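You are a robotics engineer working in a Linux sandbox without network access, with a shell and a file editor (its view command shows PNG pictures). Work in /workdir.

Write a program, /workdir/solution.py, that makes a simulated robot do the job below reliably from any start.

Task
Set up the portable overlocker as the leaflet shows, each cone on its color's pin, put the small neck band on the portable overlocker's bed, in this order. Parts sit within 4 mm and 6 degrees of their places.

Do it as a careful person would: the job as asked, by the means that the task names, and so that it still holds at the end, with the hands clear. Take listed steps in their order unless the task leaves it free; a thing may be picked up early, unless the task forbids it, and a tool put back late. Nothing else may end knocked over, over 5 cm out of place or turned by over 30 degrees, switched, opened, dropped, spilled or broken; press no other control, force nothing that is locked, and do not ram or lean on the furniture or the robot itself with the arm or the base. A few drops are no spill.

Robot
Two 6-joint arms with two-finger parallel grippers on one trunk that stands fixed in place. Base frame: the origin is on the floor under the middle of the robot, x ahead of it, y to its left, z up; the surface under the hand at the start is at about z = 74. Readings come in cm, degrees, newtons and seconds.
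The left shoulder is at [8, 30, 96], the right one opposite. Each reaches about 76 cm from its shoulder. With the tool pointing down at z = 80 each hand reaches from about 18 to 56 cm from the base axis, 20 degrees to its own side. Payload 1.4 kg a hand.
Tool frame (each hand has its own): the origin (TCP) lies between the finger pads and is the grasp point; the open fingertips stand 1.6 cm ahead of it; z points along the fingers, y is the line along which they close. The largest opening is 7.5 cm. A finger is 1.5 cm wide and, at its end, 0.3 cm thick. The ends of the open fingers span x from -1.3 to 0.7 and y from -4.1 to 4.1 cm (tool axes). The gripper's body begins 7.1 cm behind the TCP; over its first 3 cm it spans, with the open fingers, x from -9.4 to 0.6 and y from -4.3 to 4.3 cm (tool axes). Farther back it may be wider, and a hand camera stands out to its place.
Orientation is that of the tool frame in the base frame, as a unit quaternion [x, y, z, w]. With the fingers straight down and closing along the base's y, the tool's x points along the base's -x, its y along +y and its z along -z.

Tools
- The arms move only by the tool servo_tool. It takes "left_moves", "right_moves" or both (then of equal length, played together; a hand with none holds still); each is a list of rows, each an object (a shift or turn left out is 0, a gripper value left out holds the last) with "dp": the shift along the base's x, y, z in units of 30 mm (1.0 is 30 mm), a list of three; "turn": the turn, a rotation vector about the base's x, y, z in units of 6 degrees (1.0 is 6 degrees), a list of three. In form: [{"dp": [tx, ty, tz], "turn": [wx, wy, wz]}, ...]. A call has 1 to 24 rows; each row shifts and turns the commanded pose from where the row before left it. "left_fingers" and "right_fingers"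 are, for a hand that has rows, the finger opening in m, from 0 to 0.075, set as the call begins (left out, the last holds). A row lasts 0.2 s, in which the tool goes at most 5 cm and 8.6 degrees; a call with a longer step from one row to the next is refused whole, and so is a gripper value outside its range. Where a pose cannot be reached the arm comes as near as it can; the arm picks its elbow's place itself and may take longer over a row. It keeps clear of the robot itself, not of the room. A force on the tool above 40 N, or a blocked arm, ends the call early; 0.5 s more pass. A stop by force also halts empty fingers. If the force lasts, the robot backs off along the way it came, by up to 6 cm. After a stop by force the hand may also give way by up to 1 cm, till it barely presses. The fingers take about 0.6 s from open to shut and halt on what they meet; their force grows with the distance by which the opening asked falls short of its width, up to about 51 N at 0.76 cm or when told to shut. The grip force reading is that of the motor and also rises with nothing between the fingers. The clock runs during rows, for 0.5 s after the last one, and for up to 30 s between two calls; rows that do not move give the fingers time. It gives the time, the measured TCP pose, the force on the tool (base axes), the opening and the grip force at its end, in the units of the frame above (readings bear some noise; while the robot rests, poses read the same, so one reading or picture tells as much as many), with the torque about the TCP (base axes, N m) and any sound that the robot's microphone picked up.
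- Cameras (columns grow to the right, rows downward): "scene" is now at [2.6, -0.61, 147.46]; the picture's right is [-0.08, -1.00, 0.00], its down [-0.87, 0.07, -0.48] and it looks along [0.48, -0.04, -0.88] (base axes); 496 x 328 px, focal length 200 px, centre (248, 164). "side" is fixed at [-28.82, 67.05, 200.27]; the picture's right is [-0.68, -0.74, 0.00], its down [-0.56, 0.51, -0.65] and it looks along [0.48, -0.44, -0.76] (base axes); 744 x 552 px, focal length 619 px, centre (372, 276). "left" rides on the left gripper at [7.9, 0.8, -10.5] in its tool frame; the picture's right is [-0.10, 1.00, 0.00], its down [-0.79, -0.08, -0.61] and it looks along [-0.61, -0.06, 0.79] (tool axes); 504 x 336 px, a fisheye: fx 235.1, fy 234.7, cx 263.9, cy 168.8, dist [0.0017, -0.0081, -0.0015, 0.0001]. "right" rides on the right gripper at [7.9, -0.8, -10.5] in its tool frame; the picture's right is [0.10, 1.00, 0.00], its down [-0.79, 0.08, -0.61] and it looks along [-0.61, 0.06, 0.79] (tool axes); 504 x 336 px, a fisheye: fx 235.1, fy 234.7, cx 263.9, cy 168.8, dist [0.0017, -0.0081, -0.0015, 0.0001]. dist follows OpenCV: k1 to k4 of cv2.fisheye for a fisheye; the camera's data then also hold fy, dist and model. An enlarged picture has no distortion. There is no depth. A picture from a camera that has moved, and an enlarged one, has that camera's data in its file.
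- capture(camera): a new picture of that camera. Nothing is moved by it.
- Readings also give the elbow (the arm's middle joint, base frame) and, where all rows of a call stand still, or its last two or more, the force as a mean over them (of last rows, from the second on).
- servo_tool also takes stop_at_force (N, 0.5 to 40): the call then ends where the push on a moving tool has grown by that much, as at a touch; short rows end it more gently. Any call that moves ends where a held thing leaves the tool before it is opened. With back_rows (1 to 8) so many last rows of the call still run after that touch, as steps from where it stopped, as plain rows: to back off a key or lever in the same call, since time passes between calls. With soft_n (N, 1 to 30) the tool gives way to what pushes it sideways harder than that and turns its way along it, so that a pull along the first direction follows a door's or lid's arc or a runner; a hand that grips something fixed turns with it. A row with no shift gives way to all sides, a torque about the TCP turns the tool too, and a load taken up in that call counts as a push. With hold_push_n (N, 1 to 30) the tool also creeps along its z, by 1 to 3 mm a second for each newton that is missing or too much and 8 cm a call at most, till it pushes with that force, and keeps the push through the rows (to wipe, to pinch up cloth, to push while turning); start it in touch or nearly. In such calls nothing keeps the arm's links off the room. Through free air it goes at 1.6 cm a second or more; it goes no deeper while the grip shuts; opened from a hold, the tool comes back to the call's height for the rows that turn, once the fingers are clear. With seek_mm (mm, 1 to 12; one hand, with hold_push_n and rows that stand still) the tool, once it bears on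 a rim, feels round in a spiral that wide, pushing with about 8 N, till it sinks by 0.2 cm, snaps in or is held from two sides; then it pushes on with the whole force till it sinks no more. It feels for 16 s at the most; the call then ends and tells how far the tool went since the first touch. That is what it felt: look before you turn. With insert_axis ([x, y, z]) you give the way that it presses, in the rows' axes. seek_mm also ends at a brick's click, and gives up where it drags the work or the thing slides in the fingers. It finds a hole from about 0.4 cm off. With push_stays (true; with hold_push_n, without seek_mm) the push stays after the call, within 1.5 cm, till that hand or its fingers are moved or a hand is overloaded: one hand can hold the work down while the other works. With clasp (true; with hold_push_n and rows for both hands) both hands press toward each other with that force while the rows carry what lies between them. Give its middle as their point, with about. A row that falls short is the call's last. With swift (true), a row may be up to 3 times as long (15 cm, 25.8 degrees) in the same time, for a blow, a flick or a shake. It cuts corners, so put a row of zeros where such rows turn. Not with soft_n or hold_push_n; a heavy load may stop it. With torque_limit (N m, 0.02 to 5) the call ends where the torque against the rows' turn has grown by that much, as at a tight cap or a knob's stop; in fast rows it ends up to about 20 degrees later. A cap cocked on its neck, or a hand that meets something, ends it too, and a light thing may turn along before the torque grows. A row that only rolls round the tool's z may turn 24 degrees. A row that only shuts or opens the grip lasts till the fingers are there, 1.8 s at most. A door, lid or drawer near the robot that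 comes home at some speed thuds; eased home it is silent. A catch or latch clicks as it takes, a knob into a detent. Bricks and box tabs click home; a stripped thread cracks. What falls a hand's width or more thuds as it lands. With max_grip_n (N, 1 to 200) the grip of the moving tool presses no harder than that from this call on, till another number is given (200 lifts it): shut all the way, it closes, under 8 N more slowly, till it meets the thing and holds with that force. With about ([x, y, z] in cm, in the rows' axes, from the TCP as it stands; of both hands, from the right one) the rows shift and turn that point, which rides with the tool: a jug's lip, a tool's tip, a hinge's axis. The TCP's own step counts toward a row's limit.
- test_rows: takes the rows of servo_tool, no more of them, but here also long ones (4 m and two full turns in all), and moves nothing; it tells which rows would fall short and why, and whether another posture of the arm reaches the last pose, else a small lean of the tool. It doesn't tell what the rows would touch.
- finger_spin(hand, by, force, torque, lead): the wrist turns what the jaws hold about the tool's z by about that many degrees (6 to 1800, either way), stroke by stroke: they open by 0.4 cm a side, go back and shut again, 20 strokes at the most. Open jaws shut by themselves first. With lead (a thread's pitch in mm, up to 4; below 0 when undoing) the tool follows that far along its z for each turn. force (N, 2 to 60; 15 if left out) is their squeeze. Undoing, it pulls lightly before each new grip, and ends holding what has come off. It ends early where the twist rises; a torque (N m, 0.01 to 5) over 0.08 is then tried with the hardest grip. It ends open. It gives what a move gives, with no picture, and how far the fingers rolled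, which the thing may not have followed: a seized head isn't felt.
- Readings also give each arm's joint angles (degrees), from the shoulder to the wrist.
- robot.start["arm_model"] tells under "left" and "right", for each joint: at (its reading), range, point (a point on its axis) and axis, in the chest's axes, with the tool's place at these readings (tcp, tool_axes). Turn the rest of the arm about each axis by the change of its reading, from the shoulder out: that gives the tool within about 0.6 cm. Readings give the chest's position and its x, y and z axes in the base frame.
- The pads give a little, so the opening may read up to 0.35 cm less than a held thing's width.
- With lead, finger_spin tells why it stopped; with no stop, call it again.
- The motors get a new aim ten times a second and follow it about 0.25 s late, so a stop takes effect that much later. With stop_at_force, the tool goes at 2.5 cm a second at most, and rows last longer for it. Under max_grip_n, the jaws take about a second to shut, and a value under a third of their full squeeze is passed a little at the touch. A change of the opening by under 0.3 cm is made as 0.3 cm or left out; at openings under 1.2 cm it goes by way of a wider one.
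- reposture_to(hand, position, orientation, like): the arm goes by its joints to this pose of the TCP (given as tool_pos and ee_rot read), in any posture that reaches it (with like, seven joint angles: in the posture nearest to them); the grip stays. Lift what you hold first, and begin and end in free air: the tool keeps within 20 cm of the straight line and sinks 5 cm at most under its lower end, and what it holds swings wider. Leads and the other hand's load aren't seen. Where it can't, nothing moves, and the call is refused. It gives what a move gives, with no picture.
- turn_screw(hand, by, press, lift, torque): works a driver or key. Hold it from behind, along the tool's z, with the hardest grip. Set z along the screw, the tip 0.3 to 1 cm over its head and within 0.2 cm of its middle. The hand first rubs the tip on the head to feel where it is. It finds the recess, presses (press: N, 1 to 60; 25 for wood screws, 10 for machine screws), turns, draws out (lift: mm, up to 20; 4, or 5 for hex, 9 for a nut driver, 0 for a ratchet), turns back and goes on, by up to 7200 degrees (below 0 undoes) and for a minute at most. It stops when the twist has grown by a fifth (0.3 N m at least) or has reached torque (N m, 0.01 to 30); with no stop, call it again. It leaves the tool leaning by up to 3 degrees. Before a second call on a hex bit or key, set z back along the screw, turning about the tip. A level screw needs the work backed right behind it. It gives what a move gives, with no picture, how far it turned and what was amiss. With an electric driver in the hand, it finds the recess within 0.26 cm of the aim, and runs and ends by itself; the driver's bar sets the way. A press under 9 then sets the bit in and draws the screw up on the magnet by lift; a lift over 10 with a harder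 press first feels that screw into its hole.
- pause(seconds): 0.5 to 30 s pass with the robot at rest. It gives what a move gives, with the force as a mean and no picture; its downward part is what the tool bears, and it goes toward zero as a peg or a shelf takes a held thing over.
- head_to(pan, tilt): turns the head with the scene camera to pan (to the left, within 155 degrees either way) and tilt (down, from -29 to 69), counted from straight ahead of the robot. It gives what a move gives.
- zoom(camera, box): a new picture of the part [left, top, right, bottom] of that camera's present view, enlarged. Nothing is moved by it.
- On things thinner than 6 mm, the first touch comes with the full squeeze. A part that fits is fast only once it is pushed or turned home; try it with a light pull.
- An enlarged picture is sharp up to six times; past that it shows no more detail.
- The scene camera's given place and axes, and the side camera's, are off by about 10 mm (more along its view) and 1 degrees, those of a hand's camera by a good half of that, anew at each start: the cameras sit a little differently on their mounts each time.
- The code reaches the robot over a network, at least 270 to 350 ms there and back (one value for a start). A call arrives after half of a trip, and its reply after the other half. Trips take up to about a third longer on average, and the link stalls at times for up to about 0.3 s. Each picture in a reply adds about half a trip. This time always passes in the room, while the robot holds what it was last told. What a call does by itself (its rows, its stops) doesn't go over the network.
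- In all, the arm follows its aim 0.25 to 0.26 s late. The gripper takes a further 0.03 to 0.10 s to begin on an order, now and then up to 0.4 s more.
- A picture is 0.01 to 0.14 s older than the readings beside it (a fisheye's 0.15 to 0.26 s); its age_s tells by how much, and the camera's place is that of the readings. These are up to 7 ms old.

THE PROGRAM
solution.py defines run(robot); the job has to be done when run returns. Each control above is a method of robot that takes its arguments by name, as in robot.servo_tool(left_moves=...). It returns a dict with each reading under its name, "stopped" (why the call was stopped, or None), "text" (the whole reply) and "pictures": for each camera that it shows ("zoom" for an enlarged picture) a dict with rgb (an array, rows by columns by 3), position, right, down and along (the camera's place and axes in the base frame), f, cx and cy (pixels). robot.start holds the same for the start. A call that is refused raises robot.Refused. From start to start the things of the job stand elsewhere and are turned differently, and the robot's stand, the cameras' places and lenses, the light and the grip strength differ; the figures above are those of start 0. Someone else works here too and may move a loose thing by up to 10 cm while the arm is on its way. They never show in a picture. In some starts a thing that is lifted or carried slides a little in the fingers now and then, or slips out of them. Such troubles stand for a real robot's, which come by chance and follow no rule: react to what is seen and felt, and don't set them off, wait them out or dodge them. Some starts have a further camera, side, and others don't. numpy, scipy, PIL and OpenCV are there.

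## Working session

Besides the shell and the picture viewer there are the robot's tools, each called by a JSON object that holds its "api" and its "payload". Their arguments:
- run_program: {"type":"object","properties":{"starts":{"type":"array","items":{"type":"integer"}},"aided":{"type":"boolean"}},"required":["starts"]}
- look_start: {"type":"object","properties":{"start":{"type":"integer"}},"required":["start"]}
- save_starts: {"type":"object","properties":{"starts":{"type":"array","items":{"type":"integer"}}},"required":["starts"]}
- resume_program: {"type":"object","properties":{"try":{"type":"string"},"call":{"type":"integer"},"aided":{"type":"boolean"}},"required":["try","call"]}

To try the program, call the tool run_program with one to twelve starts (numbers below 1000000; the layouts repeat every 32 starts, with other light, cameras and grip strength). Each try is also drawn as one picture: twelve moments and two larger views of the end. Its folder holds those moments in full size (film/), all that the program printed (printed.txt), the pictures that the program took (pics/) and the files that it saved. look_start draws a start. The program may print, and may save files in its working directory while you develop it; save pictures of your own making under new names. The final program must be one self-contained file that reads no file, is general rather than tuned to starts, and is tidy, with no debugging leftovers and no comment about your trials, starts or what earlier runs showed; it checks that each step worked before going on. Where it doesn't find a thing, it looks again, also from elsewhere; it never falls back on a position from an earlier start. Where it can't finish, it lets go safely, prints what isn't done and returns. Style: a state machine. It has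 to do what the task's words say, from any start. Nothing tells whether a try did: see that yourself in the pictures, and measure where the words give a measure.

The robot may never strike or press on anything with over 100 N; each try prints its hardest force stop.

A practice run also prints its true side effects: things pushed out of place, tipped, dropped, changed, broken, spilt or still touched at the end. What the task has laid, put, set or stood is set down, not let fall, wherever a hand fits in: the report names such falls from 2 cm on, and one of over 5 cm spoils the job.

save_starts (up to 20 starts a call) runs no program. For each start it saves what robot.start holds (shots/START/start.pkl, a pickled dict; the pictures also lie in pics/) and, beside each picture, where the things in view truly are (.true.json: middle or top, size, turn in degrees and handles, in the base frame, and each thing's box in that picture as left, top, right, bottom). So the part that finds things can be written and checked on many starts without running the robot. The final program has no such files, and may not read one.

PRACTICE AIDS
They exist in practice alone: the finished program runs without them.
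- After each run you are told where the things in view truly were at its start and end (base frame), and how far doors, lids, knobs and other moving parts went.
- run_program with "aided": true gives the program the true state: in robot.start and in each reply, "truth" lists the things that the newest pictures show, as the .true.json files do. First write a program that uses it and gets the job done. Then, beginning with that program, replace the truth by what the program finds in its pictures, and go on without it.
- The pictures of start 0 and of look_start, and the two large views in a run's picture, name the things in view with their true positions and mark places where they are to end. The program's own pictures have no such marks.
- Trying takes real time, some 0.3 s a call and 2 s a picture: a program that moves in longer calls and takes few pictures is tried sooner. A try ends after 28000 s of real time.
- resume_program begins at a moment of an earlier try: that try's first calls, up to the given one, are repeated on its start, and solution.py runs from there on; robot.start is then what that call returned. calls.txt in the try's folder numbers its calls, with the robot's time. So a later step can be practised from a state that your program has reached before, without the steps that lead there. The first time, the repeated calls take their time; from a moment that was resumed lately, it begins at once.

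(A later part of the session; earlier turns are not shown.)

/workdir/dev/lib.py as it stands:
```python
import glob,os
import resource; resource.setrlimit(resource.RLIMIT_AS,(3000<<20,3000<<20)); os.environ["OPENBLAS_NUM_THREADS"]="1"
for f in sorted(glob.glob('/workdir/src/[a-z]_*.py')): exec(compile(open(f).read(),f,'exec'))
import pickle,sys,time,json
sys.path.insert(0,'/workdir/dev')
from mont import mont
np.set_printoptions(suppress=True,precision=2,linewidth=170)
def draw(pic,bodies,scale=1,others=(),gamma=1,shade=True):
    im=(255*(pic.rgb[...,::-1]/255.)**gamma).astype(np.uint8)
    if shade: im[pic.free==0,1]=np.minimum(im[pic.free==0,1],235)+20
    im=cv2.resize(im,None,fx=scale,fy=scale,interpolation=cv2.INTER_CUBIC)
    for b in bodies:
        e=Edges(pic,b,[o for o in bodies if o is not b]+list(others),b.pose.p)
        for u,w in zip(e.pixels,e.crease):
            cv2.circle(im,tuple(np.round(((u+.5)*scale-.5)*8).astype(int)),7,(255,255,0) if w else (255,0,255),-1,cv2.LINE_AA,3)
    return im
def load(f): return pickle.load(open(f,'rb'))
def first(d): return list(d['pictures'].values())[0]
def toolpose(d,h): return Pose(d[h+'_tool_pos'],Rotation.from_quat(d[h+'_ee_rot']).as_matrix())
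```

```bash
cd /workdir && cat src/k_skills.py src/l_job.py
```

```text
# --------------------------------------------------------------------------- the skills

RETRY_SHIFTS = 0.14 * np.array([0 * X, 0 * X, -X, Y, X, -Y, -2.2 * X, 2.2 * X])
Witness = Enum('Witness', 'HEAD HAND')  # who looks on from a second side: the scene camera or the other hand's


class Hands(Bench):
    """What the arms can do with the parts."""

    def find_close(self, part, arm, doubt, search):
        if self.refit(part, [self.hand_look(arm)], doubt, search) < (0.26 if part.kind.soft else 0.42):
            if not part.arm:
                self.doubt_place(part)
            raise Setback('the %s is not where it was' % part.name)

    def approach(self, part, arm, grasp, site):
        """Brings the open hand before the part and finds the part from there; tells if it lies as planned."""
        arm.fingers(grasp.opening, max_grip_n=200)
        self.go(arm, site.tool.shifted(site.way))
        before, tilt = part.pose, 7 if part.kind.round else 1.5
        self.find_close(part, arm, spread(0.3, 2) if part.seen_close else spread((0.6, 0.6, 0.4), (tilt, tilt, 3)), True)
        as_planned = norm(part.middle - before(part.kind.middle)) < 1.2 and norm(before.twist_to(part.pose)[3:]) < 7
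        as_planned, part.seen_close = as_planned or part.seen_close, True
        return as_planned

    def close_in(self, part, arm, hold, way):
        """Brings the open hand by sight to its hold, a pose in the part's frame."""
        arm.exit = arm.tool
        if not arm.settle((part.pose @ hold).shifted(0.38 * way)):
            raise Setback('the hand did not get to the %s' % part.name)
        self.find_close(part, arm, spread(0.2, 1.5), False)
        tool = part.pose @ hold
        if part.kind.soft:
            tool = tool.shifted(0.6 * Z)
        if not arm.settle(tool):
            raise Setback('the hand met something at the %s' % part.name)

    def grip(self, part, arm, grasp, hold):
        """Shuts the fingers on the part, which is then this arm's load; cloth is gathered along the table."""
        if part.kind.soft:
            arm.creep(2.5, 3)
            arm.send([STILL] * 5, 0, hold_push_n=3, insert_axis=[0, 0, -1], max_grip_n=part.kind.squeeze)
            part.pose = (arm.tool @ hold.inv()).shifted(0.5 * Z)
        else:
            arm.fingers(0, max_grip_n=part.kind.squeeze)
        if not grasp.holds(arm.opening):
            arm.fingers(grasp.opening)
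            raise Setback('the grasp missed the %s' % part.name)
        centring = (hold.inv()(part.kind.middle) - arm.tool.local(part.middle))[1] * Y
        part.arm, part.grasp, part.grip, part.handled = arm, grasp, (arm.tool.inv() @ part.pose).shifted(centring), True
        part.ride()

    def release(self, part):
        part.arm.fingers(part.grasp.opening)
        part.arm = part.grasp = part.grip = None

    def lift(self, part, height):
        arm = part.arm
        stopped = arm.glide(arm.tool.shifted(height * Z), 0.8)['stopped']
        part.ride()
        if stopped:
            self.release(part)
            raise Setback('the %s did not come up' % part.name)
        arm.exit = None

    def let_go(self, part, arm, way):
        """Opens the hand, if it still holds the part, and draws it back."""
        if part.arm:
            self.release(part)
        arm.exit = arm.tool.shifted(way)
        self.withdraw(arm)

    def withdraw(self, arm):
        """Takes the hand out of close quarters, if it is in any."""
        target, arm.exit = arm.exit, None
        stopped = target and arm.glide(target, 1.2)['stopped']
        if self.load(arm):
            self.load(arm).ride()
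        if stopped:
            raise Setback('the %s hand met something as it drew back' % arm.name)

    def see_held(self, part, search=False, from_head=False):
        """Finds with the hand's own camera, and the scene camera if asked, how the part lies in it; cloth is only felt."""
        arm = part.arm
        if arm.opening < SHUT or part.kind.soft and not part.grasp.holds(arm.opening):
            raise Setback('the %s has slipped out' % part.name)
        pictures = [self.hand_look(arm)]
        if part.kind.soft:
            return
        if from_head:
            pictures.append(self.head_look(part.middle))
        doubt = turned(spread((0.25, 0.08, 0.25), (1.5, 3, 1.5)), arm.tool.R)
        if self.refit(part, pictures, doubt, search, widen=True) < 0.38:
            raise Setback('the %s is not in the hand as it was' % part.name)

    def watcher(self, part, point):
        """A way to find the held part's foot near the point from two sides, with the other hand's camera."""
        arm, postures, bearings = self.rig.other(part.arm), [], []
        marks = point + np.outer([0.3, 1.2, 2.2], Z)

        def taste(joints, eyes):
            views = unit(eyes - point)
            alike = sum(ramp(views @ bearing, 0.6, 0.95) for bearing in bearings)
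            return 6 * alike + 2 * ramp(views[:, 2], 0.6, 0.95) + np.linalg.norm(eyes - point, axis=1) / 12

        for _ in range(2):
            joints = self.viewpoint(arm, marks, (14, 34), taste, part)
            if joints is not None:
                p, R = arm.true_poses(Posture(arm.side, joints))
                postures.append(joints)
                bearings.append(unit(Pose(p[0], R[0])(arm.mount.p) - point))
        if not postures:
            return lambda: self.see_held(part)

        def watch():
            pictures = []
            for joints in sorted(postures, key=lambda posture: travel(posture, arm.joints)):
                if travel(joints, arm.joints) > 1.5:
                    self.travel_to(arm, joints)
                picture = self.hand_look(arm)
                pictures += [picture, arm.close_up(picture, point + 1.5 * Z, 60)]
            pictures += [self.head_look(point + 8 * Z), self.head_look(part.mark)]
            if self.refit(part, pictures, spread((0.45, 0.45, 0.2), 2.5)) < 0.3:
                raise Setback('the %s is not in the hand as it was' % part.name)

        return watch

    @staticmethod
    def tool_for(part, goal, near):
        """The tool pose, close to near in its turn, that puts the held part at the goal."""
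        now = near.R @ part.grip.R
        if part.kind.round:
            R = spin_onto(now[:, 2], goal.R[:, 2]) @ now
        else:
            R = max(goal.R @ part.kind.symmetries, key=lambda option: np.trace(option.T @ now))
        return Pose(goal.p, R) @ part.grip.inv()

    def line_up(self, part, goal):
        """Takes the held part to the goal in short steps; as long as the joints keep sliding, they steer it finely."""
        arm, height = part.arm, part.pose.p[2] - goal.p[2]
        for left in np.linspace(height, 0, int(np.clip(height / 0.28, 1, 4)) + 1)[1:]:
            miss = (part.pose.p - goal.p) * (X + Y)
            target = goal.shifted(left * Z + unit(miss) * min(0.4 * norm(miss), 0.08))
            tool = self.tool_for(part, target, arm.tool)
            if norm(arm.tool.twist_to(tool)[3:]) > 15:
                raise Setback('the %s has turned in the hand' % part.name)
            stopped = arm.glide(tool, stop_at_force=GUARD)['stopped']
            part.ride()
            if stopped or norm(part.pose.p - target.p) > 1.5:
                raise Setback('the %s did not get over its place' % part.name)

    def lower(self, part, goal, push, least):
        """Lowers the held part till it rests or is at the least height over the goal; tells its height."""
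        arm = part.arm
        arm.exit = arm.exit or arm.tool
        arm.creep(part.pose.p[2] - goal.p[2] - least, push)
        part.ride()
        return part.pose.p[2] - goal.p[2]

    def put_down(self, part, goal):
        """Lowers the held part onto a level top."""
        self.line_up(part, goal.shifted(2 * Z))
        if self.lower(part, goal, 3, -2.5) > 1.7:
            raise Setback('the %s meets something on its way down' % part.name)

    def insert(self, part, step, goal):
        """Lines the held part up over its guide and lowers it to its seat; where it meets the rim, it tries again."""
        arm, mouth = part.arm, goal.shifted(step.mouth * Z)
        if step.witness is Witness.HAND:
            look = self.watcher(part, mouth.p)
        else:
            look = partial(self.see_held, part, from_head=step.witness is Witness.HEAD)
        sight_line = upright(0 * Z, heading(part.pose.p - arm.tool(arm.mount.p)))
        for attempt, shift in enumerate(sight_line(RETRY_SHIFTS)):
            if attempt or step.witness:
                look()
            for _ in range(3):
                self.line_up(part, mouth.shifted(shift + 1.2 * Z))
                look()
                if norm((part.pose.p - mouth.p - shift)[:2]) < 0.4 and part.pose.tilt < 2.5:
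                    break
            self.line_up(part, mouth.shifted(shift + 0.3 * Z))
            height = self.lower(part, goal, 3, step.mouth - 2)
            for push in (6, 11):
                if step.drop + 0.3 < height < step.mouth - 0.9:
                    height = self.lower(part, goal, push, -0.6)
            if height < max(step.drop + 0.42, min(step.mouth - 1.5, 1.8)):
                return
            self.lift(part, step.drop + step.rise - height)
        raise Setback('the %s does not go in' % part.name)

    def drop_in(self, part, goal):
        """Opens the hand over the seat; a part that stays up on its guide is gripped again before it can topple."""
        arm, grasp = part.arm, part.grasp
        self.release(part)
        part.pose = Pose((part.pose.p + goal.p) / 2, part.pose.R)
        quality = self.refit(part, [self.hand_look(arm), self.head_look(part.middle)], spread((0.3, 0.3, 0.7), (3, 3, 1)))
        if quality > 0.5 and part.pose.p[2] > goal.p[2] + 0.8:
            self.grip(part, arm, grasp, part.pose.inv() @ arm.tool)
            raise Setback('the %s has not dropped into its seat' % part.name)

    def check_seat(self, part, arm, goal):
        """Whether the part is seen to sit at the goal; in doubt it is looked at again from elsewhere."""
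        picture, seen = self.hand_look(arm), False
        for width in (1, 2, 4):
            if picture:
                doubt = width ** 2 * spread((0.25, 0.25, 0.4), 2)
                seen = self.refit(part, [picture, self.head_look(part.mark)], doubt) > 0.52
            if seen and part.sits_at(goal):
                return True
            picture = width < 4 and self.look_at(part.pose(part.kind.skin[:12]), (20, 36), without=part)
        if not seen:
            part.lose()
        return False

    def check_cloth(self, part, arm):
        """Whether the cloth lies on the bed, where it makes a patch of its size that is darker than the white top."""
        self.park(arm)
        x, y = np.meshgrid(np.arange(-15.5, -4.4, 0.25), np.arange(-26, -7.9, 0.25))
        points = self.machine.pose(np.dstack([x, y, 0 * x + BED_TOP + 0.2]))
        picture = self.head_look(points.mean((0, 1)))
        shade = Picture.sample(picture.value, picture.project(points))
        area = (shade < 0.86 * np.percentile(shade, 90)).sum() * 0.25 ** 2
        if area < 0.68 * np.prod(np.ptp(part.kind.skin, axis=0)[:2]):
            part.lose()
        return part.pose is not None


# --------------------------------------------------------------------------- the job

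class Step:
    """A part of this kind goes to its seat, a pose in the machine's frame.

    It meets its guide mouth above the seat, and is let go at most drop above the seat.
    A witness helps where the hand's own camera cannot tell well enough where the part is.
    """

    def __init__(self, name, kind, seat, mouth, drop=0.0, witness=None):
        self.name, self.kind, self.seat = name, kind, seat
        self.mouth, self.drop, self.witness = mouth, drop, witness
        self.rise = mouth - drop + 1.8  # so far over where it is let go, the part is clear of its guide
        self.part, self.setbacks = None, 0


def leaflet():
    """The stages of the job in their order; within a stage the order is free."""
    holder = holder_kind()
    return [
        [Step('bed extension', extension_kind(), upright((-13.1, -17, BASE_TOP), 90), 1.4, 1.4, Witness.HEAD)],
        [Step('trim catcher', catcher_kind(), Pose((9.74, -29.74, 1.2)), 1.05, witness=Witness.HEAD)],
        [Step('cone holder', holder, Pose((x, 0, PLATE_TOP)), 7.5) for x in PINS.values()],
        [Step(colour + ' cone', cone_kind(colour), Pose((x, 0, 3.9)), 7.1) for colour, x in PINS.items()],
        [Step('thread tree', tree_kind(), Pose((0, 0, PLATE_TOP)), 3.2, witness=Witness.HAND)],
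        [Step('neck band', band_kind(), upright((-11, -17, BED_TOP), 90), 3.0)]]


State = Enum('State', 'START SURVEY CALIBRATE PLAN SEARCH APPROACH GRASP CARRY SEAT SET_DOWN HAND_OVER CHECK '
                      'RECOVER PUT_AWAY GIVE_UP END')
SETBACKS_A_STEP = 10


class Job:
    """The state machine; each state has a method that does its work and returns the next state."""

    def __init__(self, robot):
        self.robot, self.stages = robot, leaflet()
        self.steps = [step for stage in self.stages for step in stage]
        self.hands = Hands(robot, [Part(step.name, step.kind) for step in self.steps])
        self.arms = self.hands.rig.arms
        self.step, self.part, self.leg, self.hold = self.steps[0], None, None, None
        self.setbacks_in_hand = 0

    def run(self):
        state = State.START
        while state is not State.END:
            try:
                state = getattr(self, state.name.lower())()
            except (Setback, self.robot.Refused) as trouble:
                print('setback:', trouble)
                self.step.setbacks += 1
                state = State.RECOVER if self.step.setbacks < SETBACKS_A_STEP + 5 else State.END
        undone = [step.name for step in self.steps if not step.part]
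        print('not done: ' + ', '.join(undone) if undone else 'all done')

    @property
    def goal(self):
        return self.hands.machine.pose @ self.step.seat

    @property
    def held(self):
        return next((part for part in self.hands.parts if part.arm), None)

    def start(self):
        for arm in self.arms:
            self.hands.unfold(arm)
        return State.SURVEY

    def survey(self):
        if not self.hands.machine:
            pan, tilt = HEAD_POSES[self.step.setbacks % len(HEAD_POSES)]
            self.hands.rig.call('head_to', pan=pan, tilt=tilt)
        for arm in self.arms:
            self.hands.park(arm)
        self.hands.survey()
        if all(step.part for step in self.steps):
            return State.END
        return State.PLAN if all(arm.calibrated for arm in self.arms) else State.CALIBRATE

    def calibrate(self):
        for arm in self.arms[::-1]:
            if not arm.calibrated:
                self.hands.calibrate(arm)
                self.hands.park(arm)
        return State.PLAN

    def plan(self):
        """Chooses the next step of the present stage, a part for it, and the first leg of its way."""
        hands = self.hands
        steps = next(todo for stage in self.stages for todo in [[step for step in stage if not step.part]] if todo)
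        busy = [self.held] if self.held else [part for part in hands.parts if part.seen_close and part.pose and not part.seat]
        for hands.heaps_yield, self.step in product((False, True), steps):
            parts = [part for part in busy or hands.parts if part.kind is self.step.kind and part.pose and not part.seat]
            for self.part in sorted(parts, key=lambda part: -part.pose.p[0]):
                self.leg = self.planner().plan(hands.table_stops(self.part), hands.air_stops(self.part))
                if self.leg:
                    return State.CARRY if self.part.arm else State.APPROACH
        for self.step, self.part in product(steps, hands.parts):
            if self.part.kind is self.step.kind and not self.part.pose and not busy:
                return State.SEARCH
        self.step = steps[0]
        raise Setback('no way to bring the %s to its place' % self.step.name)

    def planner(self):
        part, step = self.part, self.step
        held = part.arm and Hold(part.arm, part.grasp.at(part.grip.inv()), None, 0.0)
        return Planner(self.arms, part.kind, part.pose, self.goal.shifted(step.drop * Z), step.rise,
                       self.hands.scenery(part), held)

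    def search(self):
        if not self.hands.search(self.part):
            self.step.setbacks += 3
            raise Setback('the %s is nowhere to be seen' % self.part.name)
        return State.PLAN

    def approach(self):
        hands, part, leg = self.hands, self.part, self.leg
        hands.park(hands.rig.other(leg.arm))
        self.hold = part.pose.inv() @ leg.pick.tool
        as_planned = hands.approach(part, leg.arm, leg.grasp, leg.pick)
        return State.CHECK if part.sits_at(self.goal) else State.GRASP if as_planned else State.PLAN

    def grasp(self):
        hands, part, leg = self.hands, self.part, self.leg
        hands.close_in(part, leg.arm, self.hold, leg.pick.way)
        hands.grip(part, leg.arm, leg.grasp, self.hold)
        self.setbacks_in_hand = 0
        hands.lift(part, part.kind.lift)
        hands.see_held(part, search=True)
        return State.CARRY

    def carry(self):
        hands, part, leg = self.hands, self.part, self.leg
        hands.park(hands.rig.other(leg.arm))
        rise = self.step.rise if leg.final else 0 if leg.taker else part.kind.lift
        hands.go(leg.arm, hands.tool_for(part, leg.target.shifted(rise * Z), leg.place.tool))
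        hands.see_held(part, search=True)
        if leg.final:
            return State.SEAT
        self.step.setbacks += 1
        return State.HAND_OVER if leg.taker else State.SET_DOWN

    def seat(self):
        hands, part = self.hands, self.part
        if part.kind.soft:
            hands.put_down(part, self.goal)
        else:
            hands.insert(part, self.step, self.goal)
        if self.step.drop:
            hands.drop_in(part, self.goal)
        hands.let_go(part, self.leg.arm, self.leg.place.way)
        return State.CHECK

    def check(self):
        """Looks whether the part is in its place; one that is not will be taken anew."""
        hands, part = self.hands, self.part
        part.seen_close, part.score = False, 0.0
        if not (hands.check_cloth(part, self.leg.arm) if part.kind.soft else hands.check_seat(part, self.leg.arm, self.goal)):
            raise Setback('the %s is not in its place' % part.name)
        self.step.part, part.seat, part.pose = part, self.step.seat, self.goal
        return State.SURVEY

    def set_down(self):
        self.hands.put_down(self.part, self.leg.target)
        self.hands.let_go(self.part, self.leg.arm, self.leg.place.way)
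        self.part.lose()
        return State.SURVEY

    def hand_over(self):
        hands, part, giver, taker = self.hands, self.part, self.leg.arm, self.leg.taker
        hold, opening = self.leg.target.inv() @ taker.site.tool, part.grasp.opening
        if not part.kind.round and (part.pose.R.T @ self.leg.target.R)[0, 0] < 0:
            hold = Pose(R=spin(180 * Z)) @ hold
        part.seen_close = False
        hands.approach(part, taker.arm, taker.grasp, taker.site)
        hands.close_in(part, taker.arm, hold, taker.site.way)
        hands.grip(part, taker.arm, taker.grasp, hold)
        giver.fingers(opening)
        giver.exit, taker.arm.exit = giver.tool.shifted(self.leg.place.way), None
        hands.withdraw(giver)
        hands.see_held(part, search=True)
        hands.park(giver)
        return State.PLAN

    def recover(self):
        """Takes stock after a setback: a part that fell is lost, and one that keeps making trouble is put away."""
        if self.held and self.held.arm.opening < SHUT:
            self.held.lose()
        for arm in sorted(self.arms, key=lambda arm: self.hands.load(arm) is not None):
            self.hands.withdraw(arm)
        if self.leg:
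            self.leg.grasp.cost += 0.3
        self.setbacks_in_hand += 1
        spent = self.step.setbacks >= SETBACKS_A_STEP
        if self.held and (spent or self.setbacks_in_hand > 1) and self.step.setbacks < SETBACKS_A_STEP + 2:
            return State.PUT_AWAY
        return State.GIVE_UP if spent else State.SURVEY

    def put_away(self):
        """Sets the held part down on the table, or back into its stand, so that it can be taken anew."""
        hands, part = self.hands, self.held
        self.part = part
        hands.park(hands.rig.other(part.arm))
        in_stand = [hands.block.pose] if part.kind.stand else []
        for stop in in_stand + sorted(hands.table_stops(part), key=lambda stop: stop.tilt // 10):
            planner = self.planner()
            site = best_site(part.arm, part.kind, planner.held.grasp, stop, part.kind.lift,
                             [body for body in planner.obstacles if body is not hands.block or stop not in in_stand])
            if site:
                hands.go(part.arm, site.tool.shifted(part.kind.lift * Z))
                if stop in in_stand:
                    hands.insert(part, self.step, stop)
                else:
                    hands.put_down(part, stop)
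                hands.let_go(part, part.arm, site.way)
                part.lose()
                return State.RECOVER
        raise Setback('no place to put the %s down' % part.name)

    def give_up(self):
        """Lowers what is still held till it rests, lets go, and takes the arms away."""
        part = self.held
        if part:
            part.arm.creep(min(part.pose(part.kind.skin)[:, 2]) - TABLE_TOP, 2)
            self.hands.let_go(part, part.arm, APPROACH * unit(Z - part.arm.tool.R[:, 2]))
        for arm in self.arms:
            self.hands.park(arm)
        return State.END


def run(robot):
    Job(robot).run()
```

```bash
cd /workdir && cat src/j_bench.py src/d_models.py; cat dev/off.py
```

```text
# --------------------------------------------------------------------------- what is known of the bench

PARKED = np.array([0, -20, 61, 69, 0, 0.0])
HEAD_POSES = ((0, 55), (20, 50), (-20, 50))
SURE = 0.6  # the likeness from which on a sighting is trusted
FIELD = [(x, y, z) for x, z in ((17, TABLE_TOP), (80, TABLE_TOP), (66, TABLE_TOP + 29)) for y in (-80, 80)]


class Part:
    """A thing of the job: loose, in an arm's hand at its grip, or in its seat on the machine."""

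    def __init__(self, name, kind):
        self.name, self.kind, self.pose = name, kind, None
        self.arm = self.grasp = self.grip = self.seat = None
        self.score, self.seen_close, self.last_pose, self.handled = 0.0, False, None, False

    def lose(self):
        self.last_pose = self.pose or self.last_pose
        self.pose = self.arm = self.grasp = self.grip = self.seat = None

    @property
    def body(self):
        return self.kind.body.at(self.pose)

    @property
    def middle(self):
        return self.pose(self.kind.middle)

    @property
    def mark(self):
        return self.pose(self.kind.mark)

    def ride(self):
        """Moves the part to where the hand has it now."""
        self.pose = self.arm.tool @ self.grip

    def sits_at(self, goal):
        """Whether the part, as it was last seen, is at the goal with all its feet down."""
        kind = self.kind
        miss, feet = goal.local(self.middle) - kind.middle, kind.skin[kind.skin[:, 2] < 1]
        turn = max(self.pose.tilt, 0 if kind.round else abs(wrap(self.pose.yaw - goal.yaw, 180)))
        rises = (goal.local(self.pose(feet)) - feet)[:, 2]
        return norm(miss[:2]) < 0.45 + 0.03 * kind.middle[2] and turn < 6 and max(abs(rises.max()), np.ptp(rises)) < 0.67


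class Bench:
    """The table with all on it, as the cameras show it."""

    def __init__(self, robot, parts):
        self.rig, self.parts = Rig(robot), parts
        self.machine = self.table = self.block = None
        self.heaps, self.low_heaps, self.spots = [], [], None
        self.room = Body([Box((0, 130), (-130, 130), (60, TABLE_TOP)), Box((-9, 15.5), (-45, 45), (60, 84)),
                          Lathe(-5.5, 0, [(4.5, 80), (4.5, 160)])])
        self.generator = np.random.default_rng(0)
        self.heaps_yield = False
        self.orderly = None  # the last picture of the survey in which no part was missing
        self.mistakes = []  # kinds and places of faint sightings that a close look did not bear out

    def things(self, without=None):
        """The parts and the tree's block."""
        bodies = [part.body for part in self.parts if part.pose and part is not without]
        in_block = self.block and without and without.pose and norm(without.pose.p[:2] - self.block.pose.p[:2]) < 1.5
        return bodies + ([self.block] if self.block and not in_block else [])

    def scenery(self, without=None):
        heaps = self.low_heaps if self.heaps_yield else self.heaps
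        return [self.room, *([self.machine] if self.machine else []), *self.things(without), *heaps]

    def obstacles(self, arm, without=None):
        other = self.rig.other(arm)
        return self.scenery(without) + [other.body(other.joints, other.opening)]

    def load(self, arm):
        return next((part for part in self.parts if part.arm is arm), None)

    # ----- moving through free space

    def travel_to(self, arm, joints, speed=3.2):
        """Takes the arm round all obstacles to a posture."""
        held = self.load(arm)
        course = Course(arm, arm.joints, joints, arm.opening, self.obstacles(arm, held), held and held.grip(held.kind.skin))
        path = course.find() if course.end_gaps[1] > -0.3 else None
        if path is None:
            raise Setback('no free way for the %s arm' % arm.name)
        arrived = arm.follow(path, speed)
        if held:
            held.ride()
        if not arrived:
            raise Setback('the %s arm did not arrive' % arm.name)

    def go(self, arm, tool):
        self.travel_to(arm, arm.posture_for(tool))

    def unfold(self, arm):
        """Draws the hand back and up before anything is known of the table."""
        arm.fingers(3.0)
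        foot = arm_base(arm.side) * [1, 1, 0]
        arm.glide(Pose(foot + 24 * unit((arm.tool.p - foot) * [1, 1, 0]) + max(arm.tool.p[2], 91) * Z, arm.tool.R), 2.5)
        arm.glide(arm.tool.shifted(12 * Z), 2.5)
        if not arm.follow([arm.joints, np.r_[arm.joints[0], PARKED[1:]], PARKED], 3.2):
            raise Setback('the %s arm did not get clear of the table' % arm.name)

    def park(self, arm):
        if travel(arm.joints, PARKED) > 3:
            self.travel_to(arm, PARKED)

    # ----- the scene camera

    def survey(self):
        """Finds the machine, the loose parts and what else is on the table."""
        picture = self.rig.panorama(FIELD)
        self.locate_machine(picture)
        if self.table is None:
            self.table = table_in(picture)
            (_, far), (right, left) = self.table
            self.room = Body(self.room.shapes + [Box((-60, 130), (right - 30, right), (0, 200)),
                                                 Box((30, 130), (left + 5, left + 30), (0, 200)),
                                                 Box((far, far + 30), (-130, 130), (0, 200)),
                                                 Box((far - 25, far), (-130, 130), (119, 200))])
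        for part in self.parts:
            if part.pose and not part.seat and not part.arm:
                score, pose = sight(picture, part.kind, part.pose, [self.machine, *self.things(part)])
                part.seen_close = False
                if score < max(0.65 * part.score, 0.3):
                    part.lose()
                elif norm(pose(part.kind.middle) - part.middle) > 0.8:
                    part.pose = pose
        self.locate_lost(picture, changes(picture, self.orderly))
        if self.orderly is None or all(part.pose for part in self.parts):
            self.orderly = picture
        area = self.unexplained(picture)
        blobs = clutter_in(picture, self.table, area)
        self.heaps, self.low_heaps = ([heap_over(picture, pixels, slope) for pixels in blobs] for slope in (2.2, 0.5))
        self.spots = bare_spots(picture, self.table, area)
        return picture

    def locate_machine(self, picture):
        """Finds the machine; the first time, its standing level on the table tells how the camera sits."""
        body = self.machine or Body(machine_shapes())
        fit = self.machine and fit_pose(body, [picture], spread(0.3, 0.4), self.things(), body.pose(MACHINE_MIDDLE), False)
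        if not fit or fit.quality < 0.6:
            fit = find_machine(picture, body)
            if not fit or fit.quality < 0.45:
                raise Setback('the overlocker is not in sight')
            fit = fit_pose(body.at(fit.pose), [picture], spread(0.7, 1), pivot=fit.pose(MACHINE_MIDDLE), search=False)
        level = upright(np.r_[fit.pose(MACHINE_MIDDLE)[:2], TABLE_TOP + MACHINE_MIDDLE[2]], fit.pose.yaw) @ Pose(-MACHINE_MIDDLE)
        if not self.machine:
            picture.pose = level @ fit.pose.inv() @ picture.pose
            self.rig.askew = picture.given.inv() @ picture.pose
        if not self.machine or norm(level.p - body.pose.p) > 0.4 or abs(wrap(level.yaw - body.pose.yaw)) > 0.8:
            self.machine = body.at(level)
        for part in self.parts:
            if part.seat:
                part.pose = self.machine.pose @ part.seat

    def head_look(self, point):
        """A close-up of the scene camera, placed by the machine in it as far as that shows."""
        picture = self.rig.close_up(point)
        fit = fit_pose(self.machine, [picture], spread(0.1, 0.15), self.things(), point, False)
        if fit.quality > 0.4:
            picture.pose = self.machine.pose @ fit.pose.inv() @ picture.pose
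        return picture

    def unexplained(self, picture):
        return ~np.any([picture.silhouette(body, 3) for body in [self.machine, *self.things(), *picture.blockers]], axis=0)

    def locate_lost(self, picture, changed=False):
        """Searches what is unexplained or changed in the picture for the parts whose places are not known."""
        for kind in dict.fromkeys(part.kind for part in self.parts if not part.pose):
            lost = [part for part in self.parts if part.kind is kind and not part.pose]
            found = sightings(picture, kind, self.table, self.unexplained(picture) | changed, [self.machine, *self.things()],
                              len(lost), any(part.handled for part in lost))
            for score, pose in found:
                taken = [part.middle for part in self.parts if part.pose]
                taken += [place for other, place in self.mistakes if other is kind and score < SURE]
                if lost and score > 0.33 and all(norm(pose(kind.middle) - place) > 3 for place in taken):
                    part = lost.pop()
                    part.pose, part.score, part.seen_close = pose, score, False
                    if kind.stand and pose.tilt < 10 and pose.p[2] < TABLE_TOP + 2:
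                        self.block = Body(kind.stand, pose)

    def doubt_place(self, part):
        """Forgets where a part was thought to be, after a close look did not show it there."""
        if part.score < SURE:
            self.mistakes.append((part.kind, part.middle))
        part.lose()

    # ----- the hands' cameras

    def viewpoint(self, arm, points, distances, taste=None, without=None):
        """A posture from which the arm's camera sees the points from such a distance, or None."""
        draw, count = self.generator, 2000
        R = about(2, draw.uniform(-130, 130, count)) @ about(1, -draw.uniform(0, 85, count)) @ POINTING_DOWN
        R = R @ about(2, draw.normal(0, 20, count))
        eyes = points.mean(0) - draw.uniform(*distances, (count, 1)) * (R @ arm.mount.R @ unit([0, -0.33, 1]))
        joints, room = arm.joints_to(eyes - R @ arm.mount.p, R)
        eyes, joints = eyes[room > 10], joints[room > 10]
        costs = travel(joints, arm.joints) / 60 + (joints[:, 4] / 80) ** 2 + (taste(joints, eyes) if taste else 0)
        best, order = (np.inf, None), np.argsort(costs)[:300]
        if len(order):
            order = order[arm.clearance(joints[order], arm.opening, self.obstacles(arm)) >= FAR - 0.01]
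        blockers = self.obstacles(arm, without)[1:]
        for k in order[:60]:
            if costs[k] < best[0]:
                hidden = np.any([body.hides(points, eyes[k]) for body in blockers], axis=0).mean()
                if hidden < 0.7 and costs[k] + 5 * hidden < best[0]:
                    best = costs[k] + 5 * hidden, joints[k]
        return best[1]

    def hand_look(self, arm):
        """A picture of the hand's camera, placed by the machine in it as far as that shows; a surprise takes a second one."""
        expected, known, held = arm.tool, (arm.errors, arm.doubt), self.load(arm)
        for _ in range(2):
            arm.errors, arm.doubt = known
            picture = arm.picture()
            arm.learn(picture, self.machine, self.things())
            if norm(arm.tool.p - expected.p) < 0.45:
                break
        if held:
            held.ride()
        return picture

    def look_at(self, points, distances, taste=None, without=None):
        """A picture of the points from a free hand that is brought there for it, or None."""
        for arm in sorted(self.rig.arms, key=lambda arm: -arm.side * points[:, 1].mean()):
            if not self.load(arm):
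                self.park(self.rig.other(arm))
                joints = self.viewpoint(arm, points, distances, taste, without)
                if joints is not None:
                    self.travel_to(arm, joints)
                    return self.hand_look(arm)
        return None

    def search(self, part):
        """Looks down on the table piece by piece, from where the part was last; tells if it turned up."""
        lost = [other for other in self.parts if other.kind is part.kind and not other.pose]
        start = part.last_pose.p if part.last_pose else self.machine.pose.p + 20 * X
        rows = np.arange(self.table[0, 0] + 9, self.table[0, 0] + 50, 17)
        spots = np.array(list(product(rows, np.linspace(*self.table[1] + [12, -12], 6), [TABLE_TOP + 3])))
        for spot in sorted(spots, key=lambda spot: norm(spot - start)):
            points = spot + 6 * np.array([X, Y, -X, -Y])
            picture = self.look_at(points, (28, 42), lambda joints, eyes: -4 * unit(eyes - spot)[:, 2])
            if picture:
                self.locate_lost(picture)
            if any(other.pose for other in lost):
                return True
        return False

    def calibrate(self, arm):
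        """Finds the camera's mount and colour cast, then the arm's errors, from a few views of the machine."""
        marks = self.machine.pose([(x, 0, PLATE_TOP + 1) for x in (-12.2, -5.2, 5.2)] + [(-7, y, BED_TOP + 1) for y in (-10, -22)])

        def novelty(joints, eyes):
            modes = Posture(arm.side, joints).error_modes()
            return -1.5 * np.log(np.einsum('nij,jk,nik->n', modes, arm.doubt, modes)) + 3 * ramp(eyes[:, 2], 112, 100)

        mounts, whites, good = [], [], 0
        arm.fingers(3.0)
        for view in range(11):
            joints = self.viewpoint(arm, marks, (30, 44 + 2 * view), novelty)
            if joints is None:
                continue
            self.travel_to(arm, joints)
            picture = arm.picture()
            whites.append(picture.white)
            if len(mounts) < 3:
                mounts.append(arm.find_mount(picture))
                arm.mount = max(mounts, key=lambda m: m[0])[1]
                arm.place(picture)
            good += arm.learn(picture, self.machine, self.things()) > 0.5
            if good == 6:
                arm.white, arm.calibrated = np.median(whites, 0), True
                return
        raise Setback('the %s camera does not find the machine' % arm.name)

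    def refit(self, part, pictures, covariance, search=True, widen=False):
        """Fits a part to the pictures, if asked with wider doubt while the fit is poor; tells how well its outline agreed."""
        if part.kind.round:
            flat = turned(np.diag([1, 1, 1, 1, 1, 0.01]), part.pose.R)
            covariance = flat @ covariance @ flat
        others = [self.machine, *self.things(part)]
        fit = fit_pose(part.body, pictures, covariance, others, part.middle, search, True)
        for width, poor in ((3, 0.65), (7, 0.45)):
            if widen and fit.quality < poor:
                wider = fit_pose(part.body, pictures, width ** 2 * covariance, others, part.middle, True, True)
                if wider.quality > fit.quality + 0.1 and wider.agreed > fit.agreed:
                    fit = wider
        if fit.quality > 0.25:
            part.pose = upright(fit.pose.p, fit.pose.yaw) if part.kind.soft else fit.pose
            if part.arm:
                part.grip = part.arm.tool.inv() @ part.pose
        return fit.quality

    def table_stops(self, part):
        """Poses in which the part may be put down on bare table near where it is."""
        (points, room), kind, chosen = self.spots, part.kind, []
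        needed = np.hypot(*np.sort(np.ptp(kind.skin, axis=0))[1:] / 2) + 1.5
        distance = np.linalg.norm(points - part.middle, axis=1) + 3 * np.abs(points[:, 0] - 35)
        for point in points[np.argsort(distance)][room[np.argsort(distance)] > needed]:
            if len(chosen) < 4 and all(norm(point - other) > 7 for other in chosen):
                chosen.append(point)
        return [Pose(point + rest.p - R @ kind.middle * [1, 1, 0], R)
                for point in chosen for rest in kind.rests + kind.leans for R in kind.turnings(rest, 30) if not kind.stand]

    def air_stops(self, part):
        """Poses in free air between the arms, where one may hand the part to the other."""
        kind, stops = part.kind, []
        for x, y, R in product((27, 34), (-20, -8, 4, 16), kind.turnings(kind.rests[0], 30)):
            poses = (Pose((x, y, TABLE_TOP + height) - R @ kind.middle, R) for height in (23, 29, 35))
            stops += islice((pose for pose in poses if self.room_for(part, pose) >= FAR), 1)
        return stops

    def room_for(self, part, pose):
        """How far the part at this pose would be from all else."""
        gaps = np.full(len(part.kind.skin), FAR)
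        for body in self.scenery(part):
            body.limit(pose(part.kind.skin), gaps)
        return gaps.min()


# --------------------------------------------------------------------------- the things of the job

# The overlocker's frame lies on the table under the tree's socket, with x along the row of pins.
PINS = {'blue': 12.2, 'green': 5.2, 'red': -5.2, 'yellow': -12.2}
PLATE_TOP, PIN_TOP, SOCKET_TOP, BASE_TOP, BED_TOP = 3.5, 11.0, 6.7, 2.2, 9.5
MACHINE_MIDDLE, TRAY = np.array([0, -12, 5.0]), (9.66, -29.7)


def machine_shapes():
    shapes = [
        Box((-16.07, 15.8), (-4.65, 3.88), (0, PLATE_TOP), 0.27, 'white'),
        Box((-16.08, 16.0), (-26.95, -4.78), (0.5, 2.36), 0.4, 'teal', 0.7, foot=0.5),
        Box((-10.23, 0.97), (-26.45, -7.23), (BASE_TOP, BED_TOP), 0.27, 'white', crease=0.3),
        Hull([(x, y, z) for x in (1, 15.8) for y, z in ((-16, 2), (-5, 2), (-5, 8), (-5.8, 10), (-8, 10.9), (-16, 10.9))]),
        Box((1.1, 15.86), (-26.65, -15.8), (BASE_TOP, BED_TOP), 0.3, 'white', 0.5, foot=0),
        Hull([(x, y, z) for x in (0.98, 16) for y, z in ((-26.8, 8.9), (-26.8, 9.6), (-26, 11.2), (-24, 12.6), (-15.7, 12.6), (-15.7, 8.9))]),
        Box((4.1, 16.1), (-23.0, -15.8), (7, 25.6), 1.7, 'white', 0.3, foot=0),
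        Box((-3.72, 4.14), (-22.96, -16.05), (16.7, 25.54), 0.6, 'teal', foot=1),
        Box((-2.6, 0.3), (-23.4, -17.8), (BED_TOP, 10.6), weight=0),
        Box((-1.8, 0.3), (-21.3, -17.8), (BED_TOP, 16.7), weight=0),
        Box((5, 15), (-24.6, -23), (20.5, 23.5), weight=0),
        Box((16, 17.9), (-23, -16), (9, 16), weight=0),
        Lathe(*TRAY, [(0.53, 0.8), (0.53, 2.15), (0.43, 2.25)], 'teal', foot=0.5, core=(5.44, 2.2)),
        Patch(*TRAY, 2.26, 0.26, 'lit', 0.4, (5.44, 2.2), mouth=True),
        Wire([(-9.9, -26.5, 2.35), (0.7, -26.5, 2.35)], unit(Z + 0.6 * Y), 'teal'),
        Wire([(1.4, -26.7, 2.35), (15.5, -26.7, 2.35)], unit(Z + 0.6 * Y), 'teal'),
        Box((-1.09, 1.09), (-1.09, 1.09), (PLATE_TOP, SOCKET_TOP), 0, 'grey', crease=0.5, step=0.2, foot=1),
        Patch(0, 0, SOCKET_TOP, 0.05, 'dark', core=(0.5, 0.5))]
    for colour, x in PINS.items():
        shapes += [Patch(x, 0, PLATE_TOP, 3.28, colour, step=0.3),
                   Lathe(x, 0, [(0.29, PLATE_TOP), (0.29, PIN_TOP - 0.2), (0.15, PIN_TOP)], colour, foot=0, step=0.3)]
    return shapes + [Lathe(-13.15, y, [(0.3, BASE_TOP), (0.3, 3.6)], 'metal', 0.5, foot=0) for y in (-23, -11)]


def cone_shapes(colour):
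    return [Lathe(0, 0, [(2.75, 1.05), (2.84, 1.55), (2.05, 9.8), (1.67, 10.39)], colour, foot=0.5),
            Lathe(0, 0, [(1.29, 10.39), (1.15, 11.3)], 'white', 0.6),
            Lathe(0, 0, [(2.33, 0), (2.3, 1.05)], 'white', 0.3),
            Patch(0, 0, 11.3, 0.84, 'dark', 0.6), Patch(0, 0, -0.01, 1.97, 'lit', facing=-1, mouth=True)]


def holder_shapes():
    return [Lathe(0, 0, [(2.39, 0), (2.39, 0.4)], 'grey', crease=0.7, foot=0.7),
            Lathe(0, 0, [(1.74, 0.4), (1.52, 3.0), (1.2, 3.4)], 'grey', crease=0.5, foot=0),
            Patch(0, 0, 3.4, 0.36, 'dark'), Patch(0, 0, 0.41, 1.75, 'lit', 0.6, mouth=True)]


def extension_shapes():
    return [Box((-9.6, 9.6), (-2.75, 2.75), (0, 7.3), 0.35, 'white', crease=0.3)]


def catcher_shapes():
    core = (4.92, 1.67)
    shell = Lathe(0, 0, [(0.28, 0), (0.49, 0.09), (0.58, 0.3), (0.58, 4)], 'grey', core=core)
    shell.solid = False
    return [shell, Patch(0, 0, 4.01, 0.32, 'lit', 0.7, core, mouth=True), Patch(0, 0, 4.01, 0.56, 'lit', 0.5, core),
            Box((-5.1, 5.1), (-1.85, 1.85), (0, 0.25), weight=0),
            *(Box((-5.2, 5.2), (2.0 * s, 2.25 * s), (0.4, 4), weight=0) for s in (1, -1)),
            *(Box((5.25 * s, 5.5 * s), (-1.95, 1.95), (0.4, 4), weight=0) for s in (1, -1))]


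def tree_shapes():
    return [Lathe(0, 0, [(0.01, 0), (0.1, 0.3)], 'metal', step=0.15, core=(0.38, 0.38)),
            Box((-0.49, 0.49), (-0.49, 0.49), (0.3, 3.4), 0.05, 'metal', foot=0, step=0.15),
            Lathe(0, 0, [(0.45, 3.4), (0.45, 13.9)], 'metal', 0.5, foot=0),
            Lathe(0, 0, [(0.74, 13.9), (0.74, 16.1)], 'grey'),
            Lathe(0, 0, [(0.3, 16.1), (0.3, 27.4)], 'metal', 0.3, foot=0),
            Box((-13.2, 13.2), (-0.7, 0.7), (27.4, 28.4), 0.25, 'pale', foot=1),
            Box((-12.7, 12.7), (-0.1, 0.1), (26.4, 27.4), weight=0)]


def block_shapes():
    """The block that the tree stands in at first, in the tree's frame."""
    return [Box((-2, 2), (-2, 2), (0, 3.2), weight=0)]


def band_shapes():
    return [Box((-8.2, 8.2), (-3.45, 3.45), (0, 0.22), 0, 'grey', foot=1)]
# offline: restore a snapshot as a Job without robot
exec(open('/workdir/dev/lib.py').read())
import io
def restore(run,call=None):
    d=glob.glob(f'/workdir/runs/{run}')[0]; st=load('/workdir/shots/0/start.pkl')
    class Fake:
        start=st
        class Refused(Exception): pass
    job=Job(Fake); kinds=[s.kind for s in job.steps]
    class U(pickle.Unpickler):
        def persistent_load(s,k): return Fake if k=='robot' else kinds[k]
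        def find_class(s,m,n): return globals()[n] if n in globals() and not m.startswith(('numpy','scipy','builtins','copyreg')) else super().find_class(m,n)
    job.__dict__.update(U(open(f'{d}/snap{call}.pkl','rb')).load())
    for s in job.steps:
        if not hasattr(s,'rise'): s.rise=s.mouth-s.drop+1.8
    return job
def snaps(run): return sorted(int(f.split('snap')[-1][:-4]) for f in glob.glob(f'/workdir/runs/{run}/snap*'))
def dsc(s): return s and f'{s.cost:.1f}(t{angle_between(s.tool.R[:,2],-Z):.0f} h{heading(s.tool.R[:,2]):.0f})'
def course(job,arm,a,b,opening,part=None,grip=None):
    t=time.time(); c=Course(arm,a,b,opening,job.hands.obstacles(arm,part),part and grip(part.kind.skin)); p=c.find()
    if p is None: return f'NONE {time.time()-t:.1f}s gaps {c.end_gaps}'
    p=np.array(p); fine=np.vstack([np.linspace(u,v,10) for u,v in zip(p,p[1:])]); P=Posture(arm.side,fine)
    return f'{len(p)}pt {travel(p[1:],p[:-1]).sum():.0f}/{travel(a,b):.0f} z{P.p[:,2].max():.0f} {time.time()-t:.1f}s'
def rehearse(job):
    t=time.time()
    try: job.plan()
    except Setback as e: return f'{e} {time.time()-t:.0f}s'
    l,part,arm=job.leg,job.part,job.leg.arm
    s=f"{job.step.name[-7:]} {l.cost:.1f} {arm.name[0]} w{l.grasp.width} {dsc(l.pick)} {dsc(l.place)} {'' if l.final else 'air' if l.taker else 'table'} {time.time()-t:.0f}s"
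    if l.pick:
        grip=l.pick.tool.inv()@part.pose; rise=job.step.rise if l.final else 0 if l.taker else part.kind.lift
        s+=' | '+course(job,arm,arm.joints,arm.posture_for(l.pick.tool.shifted(l.pick.way)),l.grasp.opening)
        s+=' | '+course(job,arm,arm.posture_for(l.pick.tool.shifted(part.kind.lift*Z)),arm.posture_for(l.place.tool.shifted(rise*Z)),l.grasp.width,part,grip)
    return s
if __name__=='__main__' and len(sys.argv)>1:
    for a in sys.argv[1:]:
        run,calls=(a.split('@')+[''])[:2]
        for c in map(int,calls.split(',')) if calls else snaps(run): print(run[9:],c,rehearse(restore(run,c)),flush=True)
```

```bash
cd /workdir && ls runs/034_start18 | head -80; dev/lg 034_start18 mount learn | awk -F'[][|]' '$2>150' | cut -c1-220 | head -50
```

```text
calls.txt
film
film.png
fits.pkl
log.txt
o0016_survey.jpg
o0021_cal.jpg
o0026_cal.jpg
o0030_cal.jpg
o0034_cal.jpg
o0038_cal.jpg
o0042_cal.jpg
o0048_cal.jpg
o0050_cal.jpg
o0052_cal.jpg
o0054_cal.jpg
o0056_cal.jpg
o0060_cal.jpg
o0066_extension0.jpg
o0068_extension0.jpg
o0072_extension0.jpg
o0077_extension0.jpg
o0081_extension0.jpg
o0081_extension1.jpg
o0087_extension0.jpg
o0087_extension1.jpg
o0097_extension0.jpg
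o0097_extension1.jpg
o0108_survey.jpg
o0112_extension0.jpg
o0128_survey.jpg
o0133_extension0.jpg
o0137_extension0.jpg
o0143_extension0.jpg
o0148_extension0.jpg
o0152_extension0.jpg
o0152_extension1.jpg
o0158_extension0.jpg
o0158_extension1.jpg
o0168_extension0.jpg
o0168_extension1.jpg
o0173_extension0.jpg
o0173_extension1.jpg
o0181_survey.jpg
o0188_survey.jpg
o0195_survey.jpg
o0202_survey.jpg
o0209_survey.jpg
pics
printed.txt
snap108.pkl
snap128.pkl
snap181.pkl
snap188.pkl
snap195.pkl
snap202.pkl
snap209.pkl
snap61.pkl
solution.py
[152|271|165] refit bed extension q0.86 at [-13.06 -17.28 5.49] t0.2 y-90.6 d0.34/1.3 err [0.04 0.03 -0.06] T 1 yaw 0.0
[158|276|169] refit bed extension q0.78 at [-13.01 -16.99 4.81] t0.2 y-90.4 d0.04/0.3 err [0.01 0.01 -0.04] T 1 yaw 0.0
[163|289|174] lower F3 from [0.05 -0.04 1.79] h 1.32 [0.01 0. ] [-1. -0. 3.]
[168|293|177] refit bed extension q0.89 at [-12.9 -16.98 2.14] t1.1 y-90.6 d0.75/1.0 err [0.03 -0.06 -0.01] T 0 yaw 0.0
[173|298|180] refit bed extension q0.90 at [-12.95 -16.92 2.13] t1.0 y-90.5 d0.08/0.5 err [-0.01 -0.03 -0.02] T 0 yaw 0.0
[181|304|186] survey M [49.71 8.31 74. ] -0.5 lost [] heaps 4
[181|304|189] !! SETBACK no way to bring the trim catcher to its place
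[181|304|189] == RECOVER trim catcher
[188|304|194] survey M [49.71 8.31 74. ] -0.5 lost [] heaps 4
[188|304|197] !! SETBACK no way to bring the trim catcher to its place
[188|304|197] == RECOVER trim catcher
[195|304|203] survey M [49.71 8.31 74. ] -0.5 lost [] heaps 4
[195|304|206] !! SETBACK no way to bring the trim catcher to its place
[195|304|206] == RECOVER trim catcher
[202|304|211] survey M [49.71 8.31 74. ] -0.5 lost [] heaps 4
[202|304|214] !! SETBACK no way to bring the trim catcher to its place
[202|304|214] == RECOVER trim catcher
[209|304|219] survey M [49.71 8.31 74. ] -0.5 lost [] heaps 4
[209|304|223] !! SETBACK no way to bring the trim catcher to its place
[209|304|223] == RECOVER trim catcher
```

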